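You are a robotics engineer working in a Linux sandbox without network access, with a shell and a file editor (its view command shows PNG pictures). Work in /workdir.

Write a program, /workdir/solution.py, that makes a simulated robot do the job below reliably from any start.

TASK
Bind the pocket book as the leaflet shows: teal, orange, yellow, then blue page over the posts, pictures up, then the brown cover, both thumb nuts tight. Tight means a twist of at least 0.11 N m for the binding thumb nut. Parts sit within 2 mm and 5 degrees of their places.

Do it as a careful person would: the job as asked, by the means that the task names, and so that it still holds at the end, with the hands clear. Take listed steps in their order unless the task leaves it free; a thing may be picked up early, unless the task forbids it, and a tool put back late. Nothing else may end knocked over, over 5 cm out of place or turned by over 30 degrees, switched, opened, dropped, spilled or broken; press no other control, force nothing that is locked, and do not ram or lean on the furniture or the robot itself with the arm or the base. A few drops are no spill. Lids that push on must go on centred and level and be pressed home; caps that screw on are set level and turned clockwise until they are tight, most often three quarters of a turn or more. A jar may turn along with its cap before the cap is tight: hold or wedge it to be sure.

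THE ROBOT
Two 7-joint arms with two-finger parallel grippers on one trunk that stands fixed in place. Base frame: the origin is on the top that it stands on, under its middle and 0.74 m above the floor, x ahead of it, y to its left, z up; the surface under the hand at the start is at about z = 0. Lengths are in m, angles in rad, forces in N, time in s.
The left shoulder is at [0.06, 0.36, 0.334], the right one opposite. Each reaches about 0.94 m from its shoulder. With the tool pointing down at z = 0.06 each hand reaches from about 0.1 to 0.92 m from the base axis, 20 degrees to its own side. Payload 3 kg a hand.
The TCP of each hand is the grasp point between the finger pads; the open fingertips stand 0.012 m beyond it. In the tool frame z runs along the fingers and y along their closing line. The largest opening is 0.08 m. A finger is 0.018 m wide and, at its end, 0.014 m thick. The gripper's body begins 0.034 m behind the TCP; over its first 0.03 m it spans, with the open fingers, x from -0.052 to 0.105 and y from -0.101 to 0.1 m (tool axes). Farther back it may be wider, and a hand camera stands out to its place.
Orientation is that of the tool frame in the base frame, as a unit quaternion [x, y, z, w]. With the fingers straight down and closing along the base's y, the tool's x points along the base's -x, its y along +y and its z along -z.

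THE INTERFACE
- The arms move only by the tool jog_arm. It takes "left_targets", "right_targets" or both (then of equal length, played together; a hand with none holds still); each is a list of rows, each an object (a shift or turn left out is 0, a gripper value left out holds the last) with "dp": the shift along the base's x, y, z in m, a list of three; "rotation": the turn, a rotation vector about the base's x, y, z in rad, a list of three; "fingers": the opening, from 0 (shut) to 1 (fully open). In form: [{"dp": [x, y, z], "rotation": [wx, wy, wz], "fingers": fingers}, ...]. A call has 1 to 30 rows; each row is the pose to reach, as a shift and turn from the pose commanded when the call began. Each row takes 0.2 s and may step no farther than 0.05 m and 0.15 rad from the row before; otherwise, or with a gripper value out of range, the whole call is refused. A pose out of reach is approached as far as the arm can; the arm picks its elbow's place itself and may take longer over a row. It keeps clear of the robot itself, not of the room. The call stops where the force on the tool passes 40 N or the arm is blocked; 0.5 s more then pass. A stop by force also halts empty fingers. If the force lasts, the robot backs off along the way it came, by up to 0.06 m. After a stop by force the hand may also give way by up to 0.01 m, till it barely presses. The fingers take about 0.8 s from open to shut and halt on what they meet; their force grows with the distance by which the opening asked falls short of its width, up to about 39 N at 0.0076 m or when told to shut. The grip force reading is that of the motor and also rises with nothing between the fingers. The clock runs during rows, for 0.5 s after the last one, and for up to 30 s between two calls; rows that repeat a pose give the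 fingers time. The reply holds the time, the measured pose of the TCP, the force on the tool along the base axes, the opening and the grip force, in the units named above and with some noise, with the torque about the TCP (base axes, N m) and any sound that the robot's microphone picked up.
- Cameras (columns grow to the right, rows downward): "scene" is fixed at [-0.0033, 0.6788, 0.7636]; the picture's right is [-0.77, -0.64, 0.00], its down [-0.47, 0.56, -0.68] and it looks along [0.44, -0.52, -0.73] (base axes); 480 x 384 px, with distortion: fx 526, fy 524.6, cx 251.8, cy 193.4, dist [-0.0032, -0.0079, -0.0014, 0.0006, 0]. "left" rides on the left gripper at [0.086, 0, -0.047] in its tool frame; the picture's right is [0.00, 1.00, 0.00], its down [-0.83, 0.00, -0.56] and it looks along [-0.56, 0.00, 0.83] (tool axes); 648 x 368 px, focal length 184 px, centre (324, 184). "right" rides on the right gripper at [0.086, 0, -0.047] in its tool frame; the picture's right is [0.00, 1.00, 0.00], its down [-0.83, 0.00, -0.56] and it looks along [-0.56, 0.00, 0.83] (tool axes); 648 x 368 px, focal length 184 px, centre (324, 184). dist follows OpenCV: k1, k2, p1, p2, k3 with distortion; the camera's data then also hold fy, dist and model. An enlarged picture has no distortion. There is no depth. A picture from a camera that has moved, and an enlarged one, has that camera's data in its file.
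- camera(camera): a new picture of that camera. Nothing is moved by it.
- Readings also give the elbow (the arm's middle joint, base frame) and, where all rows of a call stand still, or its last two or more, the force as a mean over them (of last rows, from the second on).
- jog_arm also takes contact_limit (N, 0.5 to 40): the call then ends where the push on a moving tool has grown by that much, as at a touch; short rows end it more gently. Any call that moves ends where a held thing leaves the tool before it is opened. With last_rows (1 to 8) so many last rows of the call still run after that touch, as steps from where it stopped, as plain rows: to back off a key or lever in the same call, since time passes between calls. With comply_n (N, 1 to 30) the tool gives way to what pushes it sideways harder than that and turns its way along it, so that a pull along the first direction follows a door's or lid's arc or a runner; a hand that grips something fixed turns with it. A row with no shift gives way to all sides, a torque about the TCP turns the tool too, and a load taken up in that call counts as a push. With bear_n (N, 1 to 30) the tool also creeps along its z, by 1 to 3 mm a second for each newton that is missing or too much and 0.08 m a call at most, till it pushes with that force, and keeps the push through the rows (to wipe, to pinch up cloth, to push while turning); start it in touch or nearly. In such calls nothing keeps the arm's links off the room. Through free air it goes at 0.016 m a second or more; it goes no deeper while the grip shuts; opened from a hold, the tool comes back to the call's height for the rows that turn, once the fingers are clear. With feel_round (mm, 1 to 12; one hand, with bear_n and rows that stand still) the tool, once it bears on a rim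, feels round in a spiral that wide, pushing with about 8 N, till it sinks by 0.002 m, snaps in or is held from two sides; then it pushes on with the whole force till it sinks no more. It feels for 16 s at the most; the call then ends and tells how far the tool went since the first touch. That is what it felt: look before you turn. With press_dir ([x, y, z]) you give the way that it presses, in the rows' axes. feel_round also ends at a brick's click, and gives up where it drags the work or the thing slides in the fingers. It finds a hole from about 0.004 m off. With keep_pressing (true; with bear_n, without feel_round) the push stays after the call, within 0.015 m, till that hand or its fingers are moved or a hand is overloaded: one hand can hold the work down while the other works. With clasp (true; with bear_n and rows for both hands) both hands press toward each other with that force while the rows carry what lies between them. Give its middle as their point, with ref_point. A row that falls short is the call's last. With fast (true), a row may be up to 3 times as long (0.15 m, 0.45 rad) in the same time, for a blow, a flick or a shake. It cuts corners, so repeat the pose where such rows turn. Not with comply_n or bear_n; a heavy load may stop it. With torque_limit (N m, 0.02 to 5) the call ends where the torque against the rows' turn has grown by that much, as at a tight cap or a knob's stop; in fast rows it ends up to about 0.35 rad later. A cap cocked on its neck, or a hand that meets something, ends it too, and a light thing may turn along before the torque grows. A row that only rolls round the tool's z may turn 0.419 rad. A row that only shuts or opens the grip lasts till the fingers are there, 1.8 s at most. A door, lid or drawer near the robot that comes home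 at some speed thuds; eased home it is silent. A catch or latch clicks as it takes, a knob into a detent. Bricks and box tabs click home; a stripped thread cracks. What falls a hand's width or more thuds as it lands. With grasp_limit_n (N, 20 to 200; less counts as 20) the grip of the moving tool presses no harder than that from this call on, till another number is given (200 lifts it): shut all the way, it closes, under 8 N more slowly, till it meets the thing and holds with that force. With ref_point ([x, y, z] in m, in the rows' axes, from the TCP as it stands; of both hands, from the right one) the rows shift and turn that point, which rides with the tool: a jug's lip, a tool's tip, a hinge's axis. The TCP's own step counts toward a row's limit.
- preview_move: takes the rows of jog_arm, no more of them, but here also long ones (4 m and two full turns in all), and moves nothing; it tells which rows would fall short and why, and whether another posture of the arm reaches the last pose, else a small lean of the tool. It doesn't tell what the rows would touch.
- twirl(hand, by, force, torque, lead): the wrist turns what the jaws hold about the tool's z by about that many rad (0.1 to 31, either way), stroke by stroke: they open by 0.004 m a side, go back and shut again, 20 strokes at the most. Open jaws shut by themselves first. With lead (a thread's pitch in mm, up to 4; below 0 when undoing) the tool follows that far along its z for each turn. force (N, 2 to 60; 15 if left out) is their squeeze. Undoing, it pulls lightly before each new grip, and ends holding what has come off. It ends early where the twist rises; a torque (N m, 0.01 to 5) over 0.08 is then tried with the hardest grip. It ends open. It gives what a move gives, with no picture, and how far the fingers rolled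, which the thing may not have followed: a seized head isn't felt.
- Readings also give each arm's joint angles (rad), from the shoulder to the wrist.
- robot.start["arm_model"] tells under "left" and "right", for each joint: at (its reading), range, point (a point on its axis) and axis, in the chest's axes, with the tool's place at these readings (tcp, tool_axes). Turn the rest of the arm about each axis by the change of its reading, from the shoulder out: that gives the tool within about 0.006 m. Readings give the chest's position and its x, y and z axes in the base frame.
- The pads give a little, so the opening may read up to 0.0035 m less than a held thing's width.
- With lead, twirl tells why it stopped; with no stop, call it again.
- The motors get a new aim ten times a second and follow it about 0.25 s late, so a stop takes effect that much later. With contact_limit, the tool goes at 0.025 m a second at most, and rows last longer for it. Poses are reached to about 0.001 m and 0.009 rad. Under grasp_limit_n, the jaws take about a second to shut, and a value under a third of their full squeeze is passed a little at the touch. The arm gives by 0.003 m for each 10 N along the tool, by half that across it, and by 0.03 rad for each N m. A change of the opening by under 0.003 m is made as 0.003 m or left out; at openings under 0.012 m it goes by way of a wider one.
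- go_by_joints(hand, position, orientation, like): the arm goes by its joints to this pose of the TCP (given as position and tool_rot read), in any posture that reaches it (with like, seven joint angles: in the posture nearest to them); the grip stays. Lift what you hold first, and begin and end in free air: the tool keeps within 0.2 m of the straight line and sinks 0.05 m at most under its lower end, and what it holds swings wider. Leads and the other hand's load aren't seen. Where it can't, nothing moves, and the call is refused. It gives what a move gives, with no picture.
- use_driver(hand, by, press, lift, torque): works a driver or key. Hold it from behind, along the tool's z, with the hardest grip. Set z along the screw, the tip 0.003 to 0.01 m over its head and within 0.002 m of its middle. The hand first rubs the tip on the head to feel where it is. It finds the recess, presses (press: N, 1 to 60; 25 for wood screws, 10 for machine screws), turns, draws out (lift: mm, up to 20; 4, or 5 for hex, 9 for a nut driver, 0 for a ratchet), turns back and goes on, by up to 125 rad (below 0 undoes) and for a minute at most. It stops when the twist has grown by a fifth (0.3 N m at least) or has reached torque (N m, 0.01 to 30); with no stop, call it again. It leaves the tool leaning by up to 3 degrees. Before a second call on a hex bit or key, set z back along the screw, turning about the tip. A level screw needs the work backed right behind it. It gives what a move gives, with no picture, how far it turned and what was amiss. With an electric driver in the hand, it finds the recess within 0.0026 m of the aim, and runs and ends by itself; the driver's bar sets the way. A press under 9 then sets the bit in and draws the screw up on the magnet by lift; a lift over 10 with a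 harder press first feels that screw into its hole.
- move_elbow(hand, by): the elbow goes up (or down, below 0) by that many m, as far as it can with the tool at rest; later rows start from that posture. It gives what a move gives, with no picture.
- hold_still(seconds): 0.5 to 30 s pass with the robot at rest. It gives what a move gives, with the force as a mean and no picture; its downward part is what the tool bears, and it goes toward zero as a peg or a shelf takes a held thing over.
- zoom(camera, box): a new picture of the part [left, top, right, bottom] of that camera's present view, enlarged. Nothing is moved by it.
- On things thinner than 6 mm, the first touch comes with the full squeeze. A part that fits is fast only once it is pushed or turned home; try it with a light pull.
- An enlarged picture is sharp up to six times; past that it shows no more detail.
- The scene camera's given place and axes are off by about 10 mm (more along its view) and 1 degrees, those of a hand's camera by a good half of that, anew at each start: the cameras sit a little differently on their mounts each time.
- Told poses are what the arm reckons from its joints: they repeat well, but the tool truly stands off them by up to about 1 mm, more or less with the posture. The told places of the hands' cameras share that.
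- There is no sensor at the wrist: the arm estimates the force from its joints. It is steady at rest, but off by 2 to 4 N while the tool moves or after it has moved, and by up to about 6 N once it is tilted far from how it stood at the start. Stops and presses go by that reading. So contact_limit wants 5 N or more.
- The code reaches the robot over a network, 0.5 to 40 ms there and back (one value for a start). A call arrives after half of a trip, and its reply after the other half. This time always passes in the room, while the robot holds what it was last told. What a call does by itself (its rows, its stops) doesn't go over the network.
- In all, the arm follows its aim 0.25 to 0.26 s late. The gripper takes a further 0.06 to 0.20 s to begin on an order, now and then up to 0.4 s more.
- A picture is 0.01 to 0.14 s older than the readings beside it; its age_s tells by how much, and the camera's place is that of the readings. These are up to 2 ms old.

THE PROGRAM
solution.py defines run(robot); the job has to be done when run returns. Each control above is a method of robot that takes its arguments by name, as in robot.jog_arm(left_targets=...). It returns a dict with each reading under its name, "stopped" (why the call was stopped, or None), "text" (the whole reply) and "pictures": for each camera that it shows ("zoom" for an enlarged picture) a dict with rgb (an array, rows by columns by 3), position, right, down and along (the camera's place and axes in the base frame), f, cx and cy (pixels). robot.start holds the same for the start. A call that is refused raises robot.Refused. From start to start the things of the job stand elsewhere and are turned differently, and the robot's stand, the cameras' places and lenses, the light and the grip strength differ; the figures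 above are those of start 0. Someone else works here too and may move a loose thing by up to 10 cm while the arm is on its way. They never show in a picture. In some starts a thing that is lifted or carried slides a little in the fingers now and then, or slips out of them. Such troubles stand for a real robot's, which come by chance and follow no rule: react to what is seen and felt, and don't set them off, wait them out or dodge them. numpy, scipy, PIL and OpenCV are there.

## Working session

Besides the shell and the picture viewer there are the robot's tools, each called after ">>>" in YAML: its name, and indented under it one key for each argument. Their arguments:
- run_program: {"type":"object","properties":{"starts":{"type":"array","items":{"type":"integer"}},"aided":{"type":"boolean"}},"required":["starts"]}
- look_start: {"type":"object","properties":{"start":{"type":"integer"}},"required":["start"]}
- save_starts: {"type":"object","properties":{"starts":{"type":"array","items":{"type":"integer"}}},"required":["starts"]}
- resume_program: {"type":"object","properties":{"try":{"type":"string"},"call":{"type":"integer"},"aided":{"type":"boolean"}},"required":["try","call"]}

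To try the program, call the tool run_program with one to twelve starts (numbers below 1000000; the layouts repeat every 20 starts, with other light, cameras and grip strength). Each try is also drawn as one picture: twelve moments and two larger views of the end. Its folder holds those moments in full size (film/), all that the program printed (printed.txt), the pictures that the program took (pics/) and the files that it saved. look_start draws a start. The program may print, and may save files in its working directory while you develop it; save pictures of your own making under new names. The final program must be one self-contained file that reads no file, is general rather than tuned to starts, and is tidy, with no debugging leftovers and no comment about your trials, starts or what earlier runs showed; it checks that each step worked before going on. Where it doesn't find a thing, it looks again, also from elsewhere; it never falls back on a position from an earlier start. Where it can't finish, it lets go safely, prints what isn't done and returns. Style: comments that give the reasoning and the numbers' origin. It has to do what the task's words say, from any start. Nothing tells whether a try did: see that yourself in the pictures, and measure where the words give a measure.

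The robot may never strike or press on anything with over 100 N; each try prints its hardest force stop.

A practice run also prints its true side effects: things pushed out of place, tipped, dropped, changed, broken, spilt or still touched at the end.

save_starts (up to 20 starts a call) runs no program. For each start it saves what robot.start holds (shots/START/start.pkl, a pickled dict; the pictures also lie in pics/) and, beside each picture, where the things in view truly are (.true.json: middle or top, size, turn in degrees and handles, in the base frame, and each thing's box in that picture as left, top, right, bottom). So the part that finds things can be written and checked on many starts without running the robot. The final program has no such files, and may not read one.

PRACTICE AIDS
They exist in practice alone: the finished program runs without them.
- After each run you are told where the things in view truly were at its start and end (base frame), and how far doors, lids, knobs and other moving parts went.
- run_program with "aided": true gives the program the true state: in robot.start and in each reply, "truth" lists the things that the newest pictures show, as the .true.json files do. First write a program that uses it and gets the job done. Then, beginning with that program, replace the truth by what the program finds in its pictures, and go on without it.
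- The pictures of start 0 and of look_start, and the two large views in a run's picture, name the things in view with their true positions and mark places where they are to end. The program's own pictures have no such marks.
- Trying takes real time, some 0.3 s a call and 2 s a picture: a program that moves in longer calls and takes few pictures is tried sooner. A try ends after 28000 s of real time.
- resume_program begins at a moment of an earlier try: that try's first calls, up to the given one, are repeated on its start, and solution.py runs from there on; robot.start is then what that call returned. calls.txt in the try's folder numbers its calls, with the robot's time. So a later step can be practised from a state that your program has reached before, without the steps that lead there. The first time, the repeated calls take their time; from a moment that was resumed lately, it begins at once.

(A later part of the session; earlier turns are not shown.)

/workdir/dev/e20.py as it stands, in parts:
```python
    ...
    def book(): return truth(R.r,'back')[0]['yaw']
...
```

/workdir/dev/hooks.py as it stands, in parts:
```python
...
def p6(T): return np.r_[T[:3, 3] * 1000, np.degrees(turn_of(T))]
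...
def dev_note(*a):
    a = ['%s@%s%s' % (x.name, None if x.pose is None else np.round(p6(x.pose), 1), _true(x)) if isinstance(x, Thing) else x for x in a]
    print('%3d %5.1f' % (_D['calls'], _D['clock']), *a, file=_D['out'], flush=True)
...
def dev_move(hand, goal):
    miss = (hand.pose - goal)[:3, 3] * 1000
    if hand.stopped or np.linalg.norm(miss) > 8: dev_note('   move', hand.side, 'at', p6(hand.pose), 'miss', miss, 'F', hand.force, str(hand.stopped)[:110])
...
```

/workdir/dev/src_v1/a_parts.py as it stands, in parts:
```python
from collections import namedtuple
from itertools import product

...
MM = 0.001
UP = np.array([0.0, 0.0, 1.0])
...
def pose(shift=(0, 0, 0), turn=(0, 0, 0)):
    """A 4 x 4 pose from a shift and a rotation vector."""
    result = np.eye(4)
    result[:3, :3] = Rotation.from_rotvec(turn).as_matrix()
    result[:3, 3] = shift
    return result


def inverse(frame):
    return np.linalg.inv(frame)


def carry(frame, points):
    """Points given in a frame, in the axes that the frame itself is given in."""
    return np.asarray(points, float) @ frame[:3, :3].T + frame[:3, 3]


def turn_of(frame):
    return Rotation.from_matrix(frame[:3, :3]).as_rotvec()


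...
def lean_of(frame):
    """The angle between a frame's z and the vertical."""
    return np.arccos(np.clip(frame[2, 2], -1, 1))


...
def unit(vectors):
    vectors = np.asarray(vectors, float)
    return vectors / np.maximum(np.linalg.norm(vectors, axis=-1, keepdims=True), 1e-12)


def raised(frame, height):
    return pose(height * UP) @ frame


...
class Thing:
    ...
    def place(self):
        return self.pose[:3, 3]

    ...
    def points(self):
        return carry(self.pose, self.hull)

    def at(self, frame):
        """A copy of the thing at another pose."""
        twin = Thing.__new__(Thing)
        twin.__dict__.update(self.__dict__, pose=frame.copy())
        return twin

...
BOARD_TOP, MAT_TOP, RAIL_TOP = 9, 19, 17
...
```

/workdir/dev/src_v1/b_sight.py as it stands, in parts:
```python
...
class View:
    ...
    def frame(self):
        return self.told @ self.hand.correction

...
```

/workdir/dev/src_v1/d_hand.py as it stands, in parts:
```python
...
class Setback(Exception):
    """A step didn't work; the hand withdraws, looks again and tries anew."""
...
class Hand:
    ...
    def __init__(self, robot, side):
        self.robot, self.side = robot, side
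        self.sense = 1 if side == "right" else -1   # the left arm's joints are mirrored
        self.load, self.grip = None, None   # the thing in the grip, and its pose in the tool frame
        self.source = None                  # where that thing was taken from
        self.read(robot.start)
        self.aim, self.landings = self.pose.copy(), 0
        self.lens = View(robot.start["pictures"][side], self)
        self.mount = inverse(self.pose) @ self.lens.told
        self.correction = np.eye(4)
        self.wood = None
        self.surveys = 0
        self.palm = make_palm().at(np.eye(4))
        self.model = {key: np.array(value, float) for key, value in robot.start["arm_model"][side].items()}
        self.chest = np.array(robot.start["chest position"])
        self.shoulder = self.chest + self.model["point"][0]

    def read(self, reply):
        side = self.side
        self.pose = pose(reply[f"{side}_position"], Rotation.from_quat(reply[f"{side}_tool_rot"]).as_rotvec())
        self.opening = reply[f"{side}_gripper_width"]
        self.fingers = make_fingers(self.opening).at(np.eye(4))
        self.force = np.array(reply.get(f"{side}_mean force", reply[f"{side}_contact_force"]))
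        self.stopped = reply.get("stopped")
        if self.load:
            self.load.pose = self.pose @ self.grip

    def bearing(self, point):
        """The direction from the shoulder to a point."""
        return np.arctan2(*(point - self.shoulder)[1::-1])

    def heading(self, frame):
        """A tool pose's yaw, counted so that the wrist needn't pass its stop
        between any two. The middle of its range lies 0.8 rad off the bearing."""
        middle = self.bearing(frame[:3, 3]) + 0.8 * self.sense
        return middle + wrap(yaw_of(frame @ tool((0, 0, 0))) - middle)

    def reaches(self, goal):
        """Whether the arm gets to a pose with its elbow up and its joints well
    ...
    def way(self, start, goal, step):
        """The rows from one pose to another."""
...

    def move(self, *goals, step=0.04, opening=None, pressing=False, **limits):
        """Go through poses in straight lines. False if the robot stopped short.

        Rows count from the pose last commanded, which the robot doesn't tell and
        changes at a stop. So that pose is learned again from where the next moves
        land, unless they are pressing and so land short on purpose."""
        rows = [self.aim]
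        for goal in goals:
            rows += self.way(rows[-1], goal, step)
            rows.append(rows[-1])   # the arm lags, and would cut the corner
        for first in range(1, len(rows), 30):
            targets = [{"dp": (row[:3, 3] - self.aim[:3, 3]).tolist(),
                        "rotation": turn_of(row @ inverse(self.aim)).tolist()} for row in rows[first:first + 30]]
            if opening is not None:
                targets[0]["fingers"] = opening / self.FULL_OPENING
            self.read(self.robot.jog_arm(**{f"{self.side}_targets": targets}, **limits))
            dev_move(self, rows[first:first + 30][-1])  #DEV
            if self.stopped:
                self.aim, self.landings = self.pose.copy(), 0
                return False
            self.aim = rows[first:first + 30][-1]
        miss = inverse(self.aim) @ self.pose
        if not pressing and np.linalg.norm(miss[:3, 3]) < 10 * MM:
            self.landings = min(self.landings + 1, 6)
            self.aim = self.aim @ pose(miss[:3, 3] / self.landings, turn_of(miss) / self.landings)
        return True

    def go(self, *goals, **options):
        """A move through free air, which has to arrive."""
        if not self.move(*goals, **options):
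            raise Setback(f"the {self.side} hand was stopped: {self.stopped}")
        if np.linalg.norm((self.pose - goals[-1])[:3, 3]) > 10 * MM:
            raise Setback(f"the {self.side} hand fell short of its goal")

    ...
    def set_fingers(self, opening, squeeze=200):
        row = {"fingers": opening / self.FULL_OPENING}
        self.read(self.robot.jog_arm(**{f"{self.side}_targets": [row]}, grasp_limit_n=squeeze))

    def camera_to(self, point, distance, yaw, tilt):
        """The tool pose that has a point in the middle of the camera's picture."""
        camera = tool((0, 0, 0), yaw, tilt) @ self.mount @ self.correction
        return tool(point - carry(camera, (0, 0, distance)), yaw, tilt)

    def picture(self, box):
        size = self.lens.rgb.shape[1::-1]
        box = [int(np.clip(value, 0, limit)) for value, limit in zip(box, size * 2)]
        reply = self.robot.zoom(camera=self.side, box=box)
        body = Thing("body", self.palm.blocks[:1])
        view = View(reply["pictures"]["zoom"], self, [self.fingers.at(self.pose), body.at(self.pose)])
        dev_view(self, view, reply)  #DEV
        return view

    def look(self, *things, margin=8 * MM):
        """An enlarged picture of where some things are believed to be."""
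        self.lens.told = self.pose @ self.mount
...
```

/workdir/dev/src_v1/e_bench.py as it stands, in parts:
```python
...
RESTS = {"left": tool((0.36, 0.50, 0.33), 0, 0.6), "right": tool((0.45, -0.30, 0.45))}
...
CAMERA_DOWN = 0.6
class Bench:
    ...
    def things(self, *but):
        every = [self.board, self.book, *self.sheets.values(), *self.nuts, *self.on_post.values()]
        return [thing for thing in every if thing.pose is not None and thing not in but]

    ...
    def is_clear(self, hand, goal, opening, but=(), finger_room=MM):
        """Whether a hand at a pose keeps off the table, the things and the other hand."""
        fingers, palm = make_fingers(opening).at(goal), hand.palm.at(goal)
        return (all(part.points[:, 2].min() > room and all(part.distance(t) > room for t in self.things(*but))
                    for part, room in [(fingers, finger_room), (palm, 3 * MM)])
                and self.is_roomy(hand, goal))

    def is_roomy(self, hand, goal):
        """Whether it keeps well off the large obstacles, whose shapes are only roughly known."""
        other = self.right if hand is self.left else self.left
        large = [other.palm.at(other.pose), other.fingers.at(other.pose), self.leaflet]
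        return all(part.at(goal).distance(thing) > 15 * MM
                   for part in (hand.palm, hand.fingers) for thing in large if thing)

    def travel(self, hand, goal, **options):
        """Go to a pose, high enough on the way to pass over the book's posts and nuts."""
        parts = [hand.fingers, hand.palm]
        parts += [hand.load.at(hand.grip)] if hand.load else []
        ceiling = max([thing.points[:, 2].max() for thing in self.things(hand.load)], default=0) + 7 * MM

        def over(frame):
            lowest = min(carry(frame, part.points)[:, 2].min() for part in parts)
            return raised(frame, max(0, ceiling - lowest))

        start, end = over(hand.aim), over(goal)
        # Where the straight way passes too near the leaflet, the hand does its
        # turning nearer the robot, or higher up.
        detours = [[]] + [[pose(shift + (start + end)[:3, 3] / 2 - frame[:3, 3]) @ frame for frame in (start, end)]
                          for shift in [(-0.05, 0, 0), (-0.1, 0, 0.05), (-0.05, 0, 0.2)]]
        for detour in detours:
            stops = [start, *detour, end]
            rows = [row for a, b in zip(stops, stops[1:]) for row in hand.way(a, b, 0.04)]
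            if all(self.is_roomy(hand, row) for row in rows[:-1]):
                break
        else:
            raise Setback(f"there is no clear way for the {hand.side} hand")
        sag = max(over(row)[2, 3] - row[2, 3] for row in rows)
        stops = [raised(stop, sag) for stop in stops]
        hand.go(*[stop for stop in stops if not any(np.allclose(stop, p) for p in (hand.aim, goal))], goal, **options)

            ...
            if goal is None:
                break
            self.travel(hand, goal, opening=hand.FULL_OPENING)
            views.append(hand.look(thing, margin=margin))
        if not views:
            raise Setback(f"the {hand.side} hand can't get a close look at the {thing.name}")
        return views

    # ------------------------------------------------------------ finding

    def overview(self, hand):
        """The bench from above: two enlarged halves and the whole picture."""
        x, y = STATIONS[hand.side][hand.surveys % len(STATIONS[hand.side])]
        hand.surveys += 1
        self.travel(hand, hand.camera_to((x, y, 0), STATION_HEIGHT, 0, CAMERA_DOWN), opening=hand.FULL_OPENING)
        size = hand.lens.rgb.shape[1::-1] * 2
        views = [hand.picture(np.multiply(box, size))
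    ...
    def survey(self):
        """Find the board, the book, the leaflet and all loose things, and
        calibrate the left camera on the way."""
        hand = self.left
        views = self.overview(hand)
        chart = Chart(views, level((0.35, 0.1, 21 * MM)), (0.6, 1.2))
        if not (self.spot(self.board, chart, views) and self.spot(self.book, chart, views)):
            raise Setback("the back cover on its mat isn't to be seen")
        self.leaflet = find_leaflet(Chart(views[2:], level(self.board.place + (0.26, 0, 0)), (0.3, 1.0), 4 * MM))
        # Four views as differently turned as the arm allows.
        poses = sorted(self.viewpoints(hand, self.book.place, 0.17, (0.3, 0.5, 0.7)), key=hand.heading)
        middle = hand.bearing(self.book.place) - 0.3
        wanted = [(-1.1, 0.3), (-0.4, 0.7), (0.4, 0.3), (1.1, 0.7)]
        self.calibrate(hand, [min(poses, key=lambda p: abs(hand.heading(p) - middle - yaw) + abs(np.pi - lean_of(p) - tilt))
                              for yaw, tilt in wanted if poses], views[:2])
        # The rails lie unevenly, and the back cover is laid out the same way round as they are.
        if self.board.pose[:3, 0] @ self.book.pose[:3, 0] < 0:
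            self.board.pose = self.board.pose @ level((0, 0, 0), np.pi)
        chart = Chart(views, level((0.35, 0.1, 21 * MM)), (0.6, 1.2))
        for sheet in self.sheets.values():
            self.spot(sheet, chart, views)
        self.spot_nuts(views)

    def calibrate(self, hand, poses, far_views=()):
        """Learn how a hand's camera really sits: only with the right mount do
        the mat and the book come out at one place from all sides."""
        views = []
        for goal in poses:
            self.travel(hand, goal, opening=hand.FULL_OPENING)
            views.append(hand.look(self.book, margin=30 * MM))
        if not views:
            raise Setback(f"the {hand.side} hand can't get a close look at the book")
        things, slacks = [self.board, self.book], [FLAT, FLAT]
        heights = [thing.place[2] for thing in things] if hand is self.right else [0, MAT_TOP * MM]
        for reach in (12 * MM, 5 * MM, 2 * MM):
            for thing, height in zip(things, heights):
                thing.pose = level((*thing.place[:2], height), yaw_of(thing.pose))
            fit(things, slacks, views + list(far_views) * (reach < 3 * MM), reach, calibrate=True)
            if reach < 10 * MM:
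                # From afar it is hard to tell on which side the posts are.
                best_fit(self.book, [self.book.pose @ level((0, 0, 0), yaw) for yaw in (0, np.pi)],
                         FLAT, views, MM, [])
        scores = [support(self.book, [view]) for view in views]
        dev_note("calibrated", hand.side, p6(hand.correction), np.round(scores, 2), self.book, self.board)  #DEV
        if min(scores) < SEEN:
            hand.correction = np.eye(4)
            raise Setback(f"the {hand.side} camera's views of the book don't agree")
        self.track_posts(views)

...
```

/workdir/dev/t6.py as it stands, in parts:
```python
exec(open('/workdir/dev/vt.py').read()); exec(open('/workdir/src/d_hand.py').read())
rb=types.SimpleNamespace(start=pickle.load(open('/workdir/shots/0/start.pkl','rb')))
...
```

```bash
cd /workdir; cut -c1-170 runs/029_start9/dbg.txt | head -64; echo; cut -c1-420 runs/032_start9/dbg.txt | head -8
```

```text
 11 296.0 left shut rel 157 book -91 tilt 0 gauge [-1.73 -0.46  4.46  0.14 -0.06] RTq 0.03 grip 0.0 0.0338
 14 299.0 zero rel 157 book -91 tilt 0 gauge [-2.25 -1.    2.9   0.08  0.05] RTq 0.03 grip 0.1 0.0338
 17 302.6 0 shut rel 156 book -91 tilt 0 gauge [ 0.71 -1.79 -0.49  0.03  0.13] RTq -0.13 grip 18.2 0.0209
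 20 305.6    0.21 rel 151 book -91 tilt 0 gauge [ 2.37 -2.59 -0.36 -0.07  0.26] RTq 0.01 grip 18.0 0.0209
 23 308.6    0.11 rel 146 book -91 tilt 0 gauge [ 2.54 -3.33 -1.74 -0.12  0.38] RTq -0.02 grip 18.1 0.0209
 26 311.5    0.02 rel 139 book -90 tilt 0 gauge [ 2.18 -3.68 -2.31 -0.05  0.35] RTq 0.00 grip 18.5 0.0209
 29 314.5    -0.08 rel 135 book -91 tilt 0 gauge [ 2.7  -3.08 -1.04 -0.02  0.25] RTq -0.05 grip 18.4 0.0209
 32 317.5    -0.17 rel 130 book -91 tilt 0 gauge [ 2.5  -3.25 -0.91 -0.12  0.37] RTq -0.15 grip 18.2 0.0209
 35 320.5    -0.26 rel 123 book -90 tilt 0 gauge [ 2.42 -3.17 -1.82 -0.06  0.3 ] RTq -0.04 grip 18.8 0.0209
 38 323.4    -0.36 rel 119 book -91 tilt 0 gauge [ 1.18 -1.5  -1.33 -0.1   0.22] RTq -0.07 grip 19.2 0.0209
 41 326.4    -0.45 rel 114 book -91 tilt 0 gauge [ 1.08 -3.39 -1.72 -0.14  0.43] RTq -0.01 grip 18.1 0.0209
 44 329.4    open rel 113 book -91 tilt 0 gauge [ 1.12 -0.35 -2.62 -0.25  0.26] RTq -0.06 grip 0.0 0.034
 48 334.9 1 shut rel 114 book -91 tilt 0 gauge [ 1.66 -3.14 -0.97 -0.27  0.53] RTq -0.17 grip 18.3 0.0214
 51 337.9    0.21 rel 113 book -91 tilt 0 gauge [ 2.06 -3.85 -0.07 -0.2   0.51] RTq -0.04 grip 17.1 0.0209
 54 341.5    0.11 rel 111 book -91 tilt 0 gauge [ 2.64 -2.58 -0.6   0.1   0.08] RTq -0.21 grip 18.5 0.0209
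 57 344.4    0.02 rel 106 book -91 tilt 0 gauge [ 2.35 -2.6  -0.48  0.14  0.06] RTq -0.15 grip 19.1 0.0209
 60 347.4    -0.08 rel 100 book -91 tilt 0 gauge [ 2.46 -3.48 -1.89  0.11  0.16] RTq -0.06 grip 19.1 0.0209
 63 350.4    -0.17 rel 95 book -91 tilt 0 gauge [ 2.12 -3.57 -0.92  0.09  0.2 ] RTq -0.17 grip 19.7 0.0209
 66 353.4    -0.26 rel 90 book -91 tilt 0 gauge [ 1.6  -4.23  0.05 -0.06  0.41] RTq -0.08 grip 18.2 0.0209
 69 356.4    -0.36 rel 85 book -91 tilt 0 gauge [ 0.85 -3.62 -0.13 -0.24  0.56] RTq -0.21 grip 19.5 0.0209
 72 359.3    -0.45 rel 80 book -91 tilt 0 gauge [ 0.68 -4.31 -1.19 -0.18  0.57] RTq 0.04 grip 18.5 0.0209
 75 362.3    open rel 80 book -91 tilt 1 gauge [ 0.67 -1.56 -0.9  -0.29  0.42] RTq 0.03 grip 0.1 0.0338
 79 367.8 2 shut rel 80 book -91 tilt 1 gauge [ 1.78 -3.64 -2.14 -0.05  0.35] RTq -0.04 grip 18.6 0.0214
 82 370.8    0.21 rel 79 book -91 tilt 1 gauge [ 2.02 -3.08 -1.17 -0.07  0.32] RTq -0.08 grip 17.7 0.0212
 85 374.6    0.11 rel 80 book -91 tilt 1 gauge [ 2.08 -3.2  -2.27 -0.08  0.34] RTq -0.17 grip 18.6 0.0209
 88 377.6    0.02 rel 77 book -91 tilt 1 gauge [ 2.1  -3.06 -1.76 -0.1   0.34] RTq -0.07 grip 19.0 0.0209
 91 380.6    -0.08 rel 72 book -91 tilt 1 gauge [ 1.6  -3.67 -0.95 -0.12  0.43] RTq -0.03 grip 18.0 0.0209
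 94 383.6    -0.17 rel 67 book -91 tilt 1 gauge [ 1.7  -2.16 -1.1   0.    0.17] RTq -0.04 grip 18.6 0.0209
 97 386.6    -0.26 rel 62 book -91 tilt 1 gauge [ 1.31 -3.79 -0.17 -0.04  0.37] RTq 0.03 grip 19.0 0.0209
100 389.6    -0.36 rel 57 book -91 tilt 1 gauge [ 2.33 -2.21 -1.89  0.01  0.15] RTq -0.14 grip 18.4 0.0209
103 392.6    -0.45 rel 52 book -91 tilt 1 gauge [ 1.75 -3.15 -0.87  0.02  0.24] RTq 0.01 grip 18.5 0.0209
106 395.5    open rel 51 book -91 tilt 1 gauge [ 0.97 -0.21 -1.7  -0.18  0.19] RTq -0.03 grip 0.1 0.0338
110 400.4 3 shut rel 52 book -91 tilt 1 gauge [ 1.39 -2.87 -1.96 -0.07  0.31] RTq -0.07 grip 38.1 0.0209
113 403.4    0.21 rel 51 book -91 tilt 1 gauge [ 2.05 -2.83 -2.63 -0.16  0.38] RTq 0.10 grip 38.1 0.0207
116 406.4    0.11 rel 50 book -91 tilt 1 gauge [ 0.34 -2.34 -2.3  -0.21  0.42] RTq -0.02 grip 37.8 0.0207
119 409.4    0.02 rel 46 book -91 tilt 1 gauge [ 0.88 -2.76 -1.57 -0.14  0.38] RTq -0.06 grip 37.7 0.0207
122 412.4    -0.08 rel 41 book -91 tilt 1 gauge [ 2.91 -3.54 -0.85 -0.1   0.37] RTq -0.02 grip 37.9 0.0207
125 415.4    -0.17 rel 36 book -91 tilt 1 gauge [ 1.97 -3.16  0.32  0.06  0.2 ] RTq -0.10 grip 38.4 0.0207
128 418.4    -0.26 rel 31 book -91 tilt 1 gauge [ 2.29 -2.96 -0.41 -0.01  0.25] RTq -0.08 grip 37.9 0.0207
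131 421.3    -0.36 rel 26 book -91 tilt 1 gauge [ 0.85 -2.66  0.7   0.1   0.13] RTq -0.03 grip 38.0 0.0207
134 424.3    -0.45 rel 21 book -91 tilt 1 gauge [ 2.65 -1.8   0.68  0.21 -0.09] RTq -0.10 grip 38.3 0.0207
137 427.3    open rel 20 book -91 tilt 1 gauge [ 1.45 -0.17 -1.51 -0.09  0.07] RTq -0.04 grip 0.1 0.0336
141 432.4 4 shut rel 21 book -91 tilt 1 gauge [ 2.22 -2.83 -1.47  0.01  0.21] RTq -0.27 grip 38.0 0.0209
144 435.4    0.21 rel 20 book -91 tilt 1 gauge [ 1.82 -4.09 -0.88 -0.14  0.49] RTq -0.05 grip 38.0 0.0207
147 438.4    0.11 rel 20 book -91 tilt 1 gauge [ 1.94 -3.87 -1.55 -0.13  0.45] RTq -0.13 grip 37.7 0.0207
150 441.4    0.02 rel 17 book -91 tilt 1 gauge [ 1.39 -3.09 -0.77 -0.07  0.33] RTq 0.00 grip 37.8 0.0207
153 444.3    -0.08 rel 12 book -91 tilt 1 gauge [ 2.68 -3.06 -0.71 -0.12  0.35] RTq -0.04 grip 38.0 0.0207
156 447.3    -0.17 rel 7 book -91 tilt 1 gauge [ 3.84 -4.81 -0.18 -0.31  0.68] RTq -0.01 grip 38.4 0.0207
159 450.3    -0.26 rel 2 book -91 tilt 1 gauge [ 2.67 -4.99 -0.61 -0.3   0.71] RTq -0.04 grip 38.0 0.0207
162 453.3    -0.36 rel 356 book -91 tilt 1 gauge [ 1.89 -4.38  0.87 -0.29  0.66] RTq -0.01 grip 38.1 0.0207
165 456.2    -0.45 rel 351 book -91 tilt 1 gauge [ 1.22 -4.89  0.02 -0.29  0.72] RTq 0.04 grip 37.9 0.0207
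168 459.2    open rel 351 book -91 tilt 1 gauge [ 1.57 -1.3  -0.59 -0.35  0.43] RTq -0.18 grip 0.0 0.0336
169 461.2 END elbows {'left': [array([0.05, 0.28, 0.56]), array([0.28, 0.37, 0.66])], 'right': [array([ 0.13, -0.19,  0.57]), array([ 0.19, -0.15,  0.59])]} cpu 2

 45 329.5 cw tilt 0 press 0 sq 20 z 0.0575 157>126(N1 s-0.1 w20.9/20.9 b-1) 127>96(N1 s0.1 w20.9/20.9 b-1) 97>67(N1 s-0.3 w20.9/20.9 b-1) 67>37(N0 s0.0 w20.9/20.9 b-1) 38>19(N-0 s0.2 w20.9/21.4 b-1)
 66 352.2    ccw tilt -0.15 press 0 sq 200 z 0.0575 49>78(N0 s0.0 w20.7/20.7 b-1) 78>108(N-1 s0.1 w20.7/20.7 b-1)
115 398.5 cw tilt 0 press 5.5 sq 200 z 0.0575 108>78(N11 s0.3 w20.7/20.7 b-1) 78>48(N10 s0.7 w20.7/20.7 b-1) 49>20(N9 s0.9 w20.7/20.7 b-1) 20>-8(N10 s0.3 w20.7/20.7 b-1) -8>-36(N10 s1.0 w20.7/20.7 b-1) -35>-62(N10 s0.6 w20.7/20.7 b-1) -61>-86(N10 s1.0 w20.7/20.7 b-1)
164 451.0    ccw tilt -0.15 press 0 sq 200 z 0.0575 57>86(N1 s-0.1 w20.7/20.7 b-1) 87>116(N1 s-0.1 w20.7/20.7 b-1)
213 499.5 cw tilt -0.15 press 5.5 sq 200 z 0.0575 117>87(N12 s0.5 w20.7/20.7 b-1) 87>57(N10 s0.5 w20.7/20.7 b-1) 58>28(N10 s0.9 w20.7/20.7 b-1) 29>1(N11 s0.5 w20.7/20.7 b-1) 1>-27(N10 s0.7 w20.7/20.7 b-1) -27>-54(N10 s1.1 w20.7/20.7 b-1) -53>-79(N11 s0.8 w20.7/20.7 b-1)
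262 551.3    ccw tilt -0.15 press 0 sq 200 z 0.0575 66>95(N0 s0.1 w20.7/20.7 b-1) 95>125(N-0 s0.0 w20.7/20.7 b-1)
311 596.2 cw tilt 0 press 5.5 sq 200 z 0.055 125>95(N10 s0.9 w20.7/20.7 b-1) 95>65(N10 s0.4 w20.7/20.7 b-1) 66>37(N11 s0.4 w20.7/20.7 b-1) 37>8(N10 s0.5 w20.7/20.7 b-1) 9>-19(N10 s0.8 w20.7/20.7 b-1) -18>-45(N11 s1.0 w20.7/20.7 b-1) -45>-71(N10 s0.9 w20.7/20.7 b-1)
353 641.4    ccw tilt -0.15 press 0 sq 200 z 0.0575 43>73(N1 s-0.2 w20.7/20.7 b-1) 73>102(N0 s-0.1 w20.7/20.7 b-1)
```

```bash
cd /workdir; grep -h -i "short\|reach" runs/026_start17/dbg.txt runs/027_start9/dbg.txt runs/028_start9/dbg.txt | cut -c1-700 | head -12; grep -rh -i "fall short" runs/00*/printed.txt runs/0*/dbg.txt | cut -c1-600 | sort | uniq | head; grep -rh -i -o ".\{80\}sound.\{80\}" runs/*/printed.txt runs/*/dbg.txt | head -5
```

```text
 31  41.0 PREVIEW {'stopped': None, 'text': 'right hand would fall short: row 11, 12 (row 11: the arm would meet the other arm; short by 0.001 m and 0.14 rad; no clear posture reaches the last pose from here; it does with the tool turned by [0.227, -0.07, 0.087] rad about the base axes)', 'right hand would fall short': 'row 11, 12 (row 11: the arm would meet the other arm; short by 0.001 m and 0.14 rad; no clear posture reaches the last pose from here; it does with the tool turned by [0.227, -0.07, 0.087] rad about the base axes)', 'truth': [{'name': 'back cover with posts', 'centre': [0.272, 0.172, 0.033], 'size': [0.052, 0.12, 0.027], 'yaw': -90.0, 'tilt': 0, 'foot_top_z': [0.019, 0.047]},
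right hand out of reach, approached as far as the arm can: row 11 (row 11: the arm would meet the other arm; short by 0.001 m and 0.14 rad)
 33  44.8 short [236.   198.7  125.1  166.04 -48.99  24.5 ] [ 1.58  0.47 -0.26  2.   -0.22  0.8  -1.07] [ 0.08 -0.15  0.58]
 31  41.0 PREVIEW {'stopped': None, 'text': 'right hand would fall short: row 11, 12 (row 11: the arm would meet the other arm; short by 0.001 m and 0.14 rad; no clear posture reaches the last pose from here; it does with the tool turned by [0.227, -0.07, 0.087] rad about the base axes)', 'right hand would fall short': 'row 11, 12 (row 11: the arm would meet the other arm; short by 0.001 m and 0.14 rad; no clear posture reaches the last pose from here; it does with the tool turned by [0.227, -0.07, 0.087] rad about the base axes)', 'truth': [{'name': 'back cover with posts', 'centre': [0.272, 
-0.3 right hand would fall short: row 21, 22, 23, 24, 25, 26 (row 21: the arm would meet the other arm; short by 0.005 m and 0.0 rad; no clear posture reaches the last pose from here; it does with the tool turned by [0.367, 0.349, 0.105] rad about the base axes)
-0.5 right hand would fall short: row 25, 26 (row 25: the arm would meet the other arm; short by 0.005 m and 0.0 rad; no clear posture reaches the last pose from here; it does with the tool turned by [0.262, 0.0, 0.0] rad about the base axes)
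0 right hand would fall short: row 15, 16, 17, 18, 19, 20, 21, 22, 23, 24, 25, 26 (row 15: the arm would meet the other arm; short by 0.004 m and 0.0 rad; no clear posture reaches the last pose from here)
{'stopped': None, 'text': "left hand would fall short: row 1, 2, 3 (row 1: the arm would meet the robot's body; short by 0.017 m and 0.0 rad; another posture of the arm reaches the last pose)", 'left hand would fall short': "row 1, 2, 3 (row 1: the arm would meet the robot's body; short by 0.017 m and 0.0 rad; another posture of the arm reaches the last pose)", 'truth': [{'name': 'back cover with posts', 'centre': [0.32, 0.125, 0.033], 'size': [0.052, 0.12, 0.027], 'yaw': -90.0, 'tilt': 0, 'foot_top_z': [0.019, 0.047]}, {'name': 'teal tabbed page', 'centre': [0.32, 0.307, 0.019], 'size': [0.06
```

```bash
cd /workdir; python3 - <<'E'
import re
def sub(path, old, new, count=1):
    s=open(path).read(); assert s.count(old)>=1, (path, old[:60]); assert count!=1 or s.count(old)==1, ('many', old[:60]); open(path,'w').write(s.replace(old,new))
H='src/d_hand.py'
sub(H,'''        self.source = None                  # where that thing was taken from
''','''        self.source = None                  # where that thing was taken from
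        self.shut = False
''')
sub(H,'''        self.stopped = reply.get("stopped")
''','''        self.elbow = np.array(reply[f"{side}_elbow"])
        self.stopped = reply.get("stopped")
''')
s=open(H).read()
a=s.index('    def move(self'); b=s.index('    def go(self')
s=s[:a]+'''    def rows(self, goals, step=0.04):
        """The rows through some poses. The arm lags and would cut corners, so each pose comes twice."""
        rows = [self.aim]
        for goal in goals:
            rows += self.way(rows[-1], goal, step)
            rows.append(rows[-1])
        return rows[1:]

    def targets(self, rows):
        return [{"dp": (row[:3, 3] - self.aim[:3, 3]).tolist(),
                 "rotation": turn_of(row @ inverse(self.aim)).tolist()} for row in rows]

    def can_pass(self, *goals):
        """Whether the robot expects to get through some poses; it keeps wide of its own arms."""
        rows = self.rows(goals)
        rows = rows[::-1 - len(rows) // 31][::-1]   # a call has 30 rows at most
        reply = self.robot.preview_move(**{f"{self.side}_targets": self.targets(rows)})
        return "fall short" not in reply["text"]

    def move(self, *goals, step=0.04, opening=None, pressing=False, **limits):
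        """Go through poses in straight lines. False if the robot stopped or fell short.

        Rows count from the pose last commanded, which the robot doesn't tell and
        changes at a stop. So that pose is learned again from where the next moves
        land, unless they are pressing and so land short on purpose."""
        rows = self.rows(goals, step)
        for first in range(0, len(rows), 30):
            targets = self.targets(rows[first:first + 30])
            if opening is not None:
                targets[0]["fingers"], self.shut = opening / self.FULL_OPENING, False
            reply = self.robot.jog_arm(**{f"{self.side}_targets": targets}, **limits)
            self.read(reply)
            self.aim = rows[first:first + 30][-1]
            miss = inverse(self.aim) @ self.pose
            if not self.stopped and "out of reach" in reply["text"] and (
                    np.linalg.norm(miss[:3, 3]) > 2 * MM or np.linalg.norm(turn_of(miss)) > 0.02):
                self.stopped = "its goal is out of reach"
            dev_move(self, self.aim, reply)  #DEV
            if self.stopped:
                self.aim, self.landings = self.pose.copy(), 0
                return False
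        if not pressing:
            self.landings = min(self.landings + 1, 6) if np.linalg.norm(miss[:3, 3]) < 3 * MM else 1
            self.aim = self.aim @ pose(miss[:3, 3] / self.landings, turn_of(miss) / self.landings)
        return True

'''+s[b:]
open(H,'w').write(s)
sub(H,'''grasp_limit_n=squeeze))
''','''grasp_limit_n=squeeze))
        self.shut = opening == 0

    def grasp(self, width, squeeze):
        """Shut on a thing of known width. The pads give, so the opening may read 3.5 mm less."""
        self.set_fingers(0, squeeze)
        if not -3.5 * MM < self.opening - width < 1.5 * MM:
            raise Setback(f"the {self.side} hand's grip reads {self.opening:.4f} m instead of {width:.4f} m")

    def raise_elbow(self):
        """A leaned tool swings the elbow out, and there it stays. A wall may stand close
        beside the shoulder, so the elbow is put up again before the arm goes far."""
        aside = np.cross(UP, carry(self.pose, (0, 0, -0.2)) - self.shoulder)   # the wrist is 0.2 m behind the TCP
        dev_note("   swivel", self.side, round(unit(aside) @ (self.elbow - self.shoulder), 3), self.elbow)  #DEV
        if abs(unit(aside) @ (self.elbow - self.shoulder)) > 0.07:
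            self.read(self.robot.move_elbow(hand=self.side, by=0.3))
            dev_note("   raised", round(unit(aside) @ (self.elbow - self.shoulder), 3), self.elbow, p6(inverse(self.aim) @ self.pose))  #DEV
''')

B='src/e_bench.py'
s=open(B).read()
a=s.index('    def travel(self'); b=s.index('    # ------------------------------------------------------------ finding')
s=s[:a]+'''    def route(self, hand, goal):
        """The poses to pass on the way to a goal, high enough to clear the book's
        posts and nuts; None if there is no way."""
        parts = [hand.fingers, hand.palm]
        parts += [hand.load.at(hand.grip)] if hand.load else []
        ceiling = max([thing.points[:, 2].max() for thing in self.things(hand.load)], default=0) + 7 * MM

        def over(frame):
            lowest = min(carry(frame, part.points)[:, 2].min() for part in parts)
            return raised(frame, max(0, ceiling - lowest))

        start, end = over(hand.aim), over(goal)
        middle = (start + end)[:3, 3] / 2
        # Where the straight way passes too near the leaflet, the hand does its
        # turning nearer the robot, or higher up.
        detours = [[]] + [[pose(middle + shift - frame[:3, 3]) @ frame for frame in (start, end)]
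                          for shift in [(-0.05, 0, 0), (-0.1, 0, 0.05), (-0.05, 0, 0.2), (0.05, 0, 0.1)]]
        for detour in detours:
            stops = [start, *detour, end]
            rows = [row for a, b in zip(stops, stops[1:]) for row in hand.way(a, b, 0.04)]
            if all(self.is_roomy(hand, row) for row in rows[:-1]):
                sag = max(over(row)[2, 3] - row[2, 3] for row in rows)
                stops = [raised(stop, sag) for stop in stops]
                stops = [stop for stop in stops if not any(np.allclose(stop, p) for p in (hand.aim, goal))]
                if hand.can_pass(*stops, goal):
                    return [*stops, goal]
        return None

    def visit(self, hand, goals, **options):
        """Go to the first of some poses that there is a way to. False if there is none."""
        for goal in islice(goals, 12):
            if np.linalg.norm((goal - hand.aim)[:3, 3]) > 0.15:
                hand.raise_elbow()
            stops = self.route(hand, goal)
            if stops:
                hand.go(*stops, **options)
                return True
            dev_note("   no way to", hand.side, p6(goal))  #DEV
        return False

    def travel(self, hand, goal, **options):
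        if not self.visit(hand, [goal], **options):
            raise Setback(f"there is no clear way for the {hand.side} hand")

    def rest(self, hand):
        if np.abs(hand.aim - RESTS[hand.side]).max() > 0.02:
            self.travel(hand, RESTS[hand.side])
            hand.raise_elbow()

    def viewpoints(self, hand, point, distance, tilts, cost):
        """Poses from which a hand's camera can look at a point, in the order of a cost."""
        poses = [hand.camera_to(point, distance, yaw, tilt)
                 for yaw in np.radians(np.arange(0, 360, 30)) for tilt in tilts]
        return (goal for goal in sorted(poses, key=cost)
                if hand.reaches(goal) and self.is_clear(hand, goal, hand.FULL_OPENING, finger_room=12 * MM))

    def look_round(self, hand, thing, distance, count, margin):
        """Close views of a thing from directions at least 25 degrees apart."""
        views = []
        while len(views) < count:
            goals = (goal for back in (0, 0.05, 0.1)
                     for goal in self.viewpoints(hand, thing.place, distance + back, (0, 0.3, CAMERA_DOWN),
                                                 lambda goal: len(hand.way(hand.aim, goal, 1)))
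                     if all((goal @ hand.mount)[:3, 2] @ view.told[:3, 2] < 0.9 for view in views))
            if not self.visit(hand, goals, opening=hand.FULL_OPENING):
                break
            views.append(hand.look(thing, margin=margin))
        if not views:
            raise Setback(f"the {hand.side} hand can't get a close look at the {thing.name}")
        return views

'''+s[b:]
a=s.index('        # Four views as differently'); b=s.index('        # The rails lie unevenly')
s=s[:a]+'''        self.calibrate(hand, views[:2])
'''+s[b:]
a=s.index('    def calibrate(self'); b=s.index('        things, slacks = [self.board')
s=s[:a]+'''    def calibrate(self, hand, far_views=(), also=()):
        """Learn how a hand's camera really sits: only with the right mount do the
        mat and the book come out at one place from all sides. Four views are taken
        as differently turned and leaned as the arm allows, and one from each pose in also."""
        middle = hand.bearing(self.book.place) + 0.3 * hand.sense

        def views_like(yaw, tilt):
            return self.viewpoints(hand, self.book.place, 0.17, (0.3, 0.5, 0.7), lambda goal: (
                abs(hand.heading(goal) - middle - yaw) + abs(np.pi - lean_of(goal) - tilt)))

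        choices = [views_like(*wanted) for wanted in [(-1.1, 0.3), (-0.4, 0.7), (0.4, 0.3), (1.1, 0.7)]]
        views = [hand.look(self.book, margin=30 * MM) for goals in choices + [[goal] for goal in also]
                 if self.visit(hand, goals, opening=hand.FULL_OPENING)]
        if len(views) < 3:
            raise Setback(f"the {hand.side} hand can't get enough close looks at the book")
'''+s[b:]
s=s.replace('''        heights = [thing.place[2] for thing in things] if hand is self.right else [0, MAT_TOP * MM]
        for reach in (12 * MM, 5 * MM, 2 * MM):
            for thing, height in zip(things, heights):
''','''        heights = [0, min((0, BOARD_TOP * MM, MAT_TOP * MM), key=lambda z: abs(z - self.book.place[2]))]
        if hand is self.left:
            heights[1] = MAT_TOP * MM
        for reach in (12 * MM, 5 * MM, 2 * MM):
            for thing, height in zip(things, heights):
''')
open(B,'w').write(s)
sub('src/a_parts.py','from itertools import product','from itertools import islice, product')
E
grep -n "calibrate" src/*.py
```

```text
src/b_sight.py:90:def fit(things, slacks, views, reach, others=(), calibrate=False):
src/b_sight.py:95:    With calibrate, the mount of the camera that took the views is fitted too."""
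src/b_sight.py:99:    if calibrate:
src/b_sight.py:104:        strays += [hand.correction] * calibrate
src/b_sight.py:122:                if calibrate:
src/b_sight.py:130:        if calibrate:
src/e_bench.py:181:        calibrate the left camera on the way."""
src/e_bench.py:188:        self.calibrate(hand, views[:2])
src/e_bench.py:197:    def calibrate(self, hand, far_views=(), also=()):
src/e_bench.py:219:            fit(things, slacks, views + list(far_views) * (reach < 3 * MM), reach, calibrate=True)
src/e_bench.py:225:        dev_note("calibrated", hand.side, p6(hand.correction), np.round(scores, 2), self.book, self.board)  #DEV
src/f_job.py:445:        self.calibrate(hand, [tool(point, hand.bearing(point) + yaw) for yaw in np.linspace(*STROKE[::-1], 4)])
```

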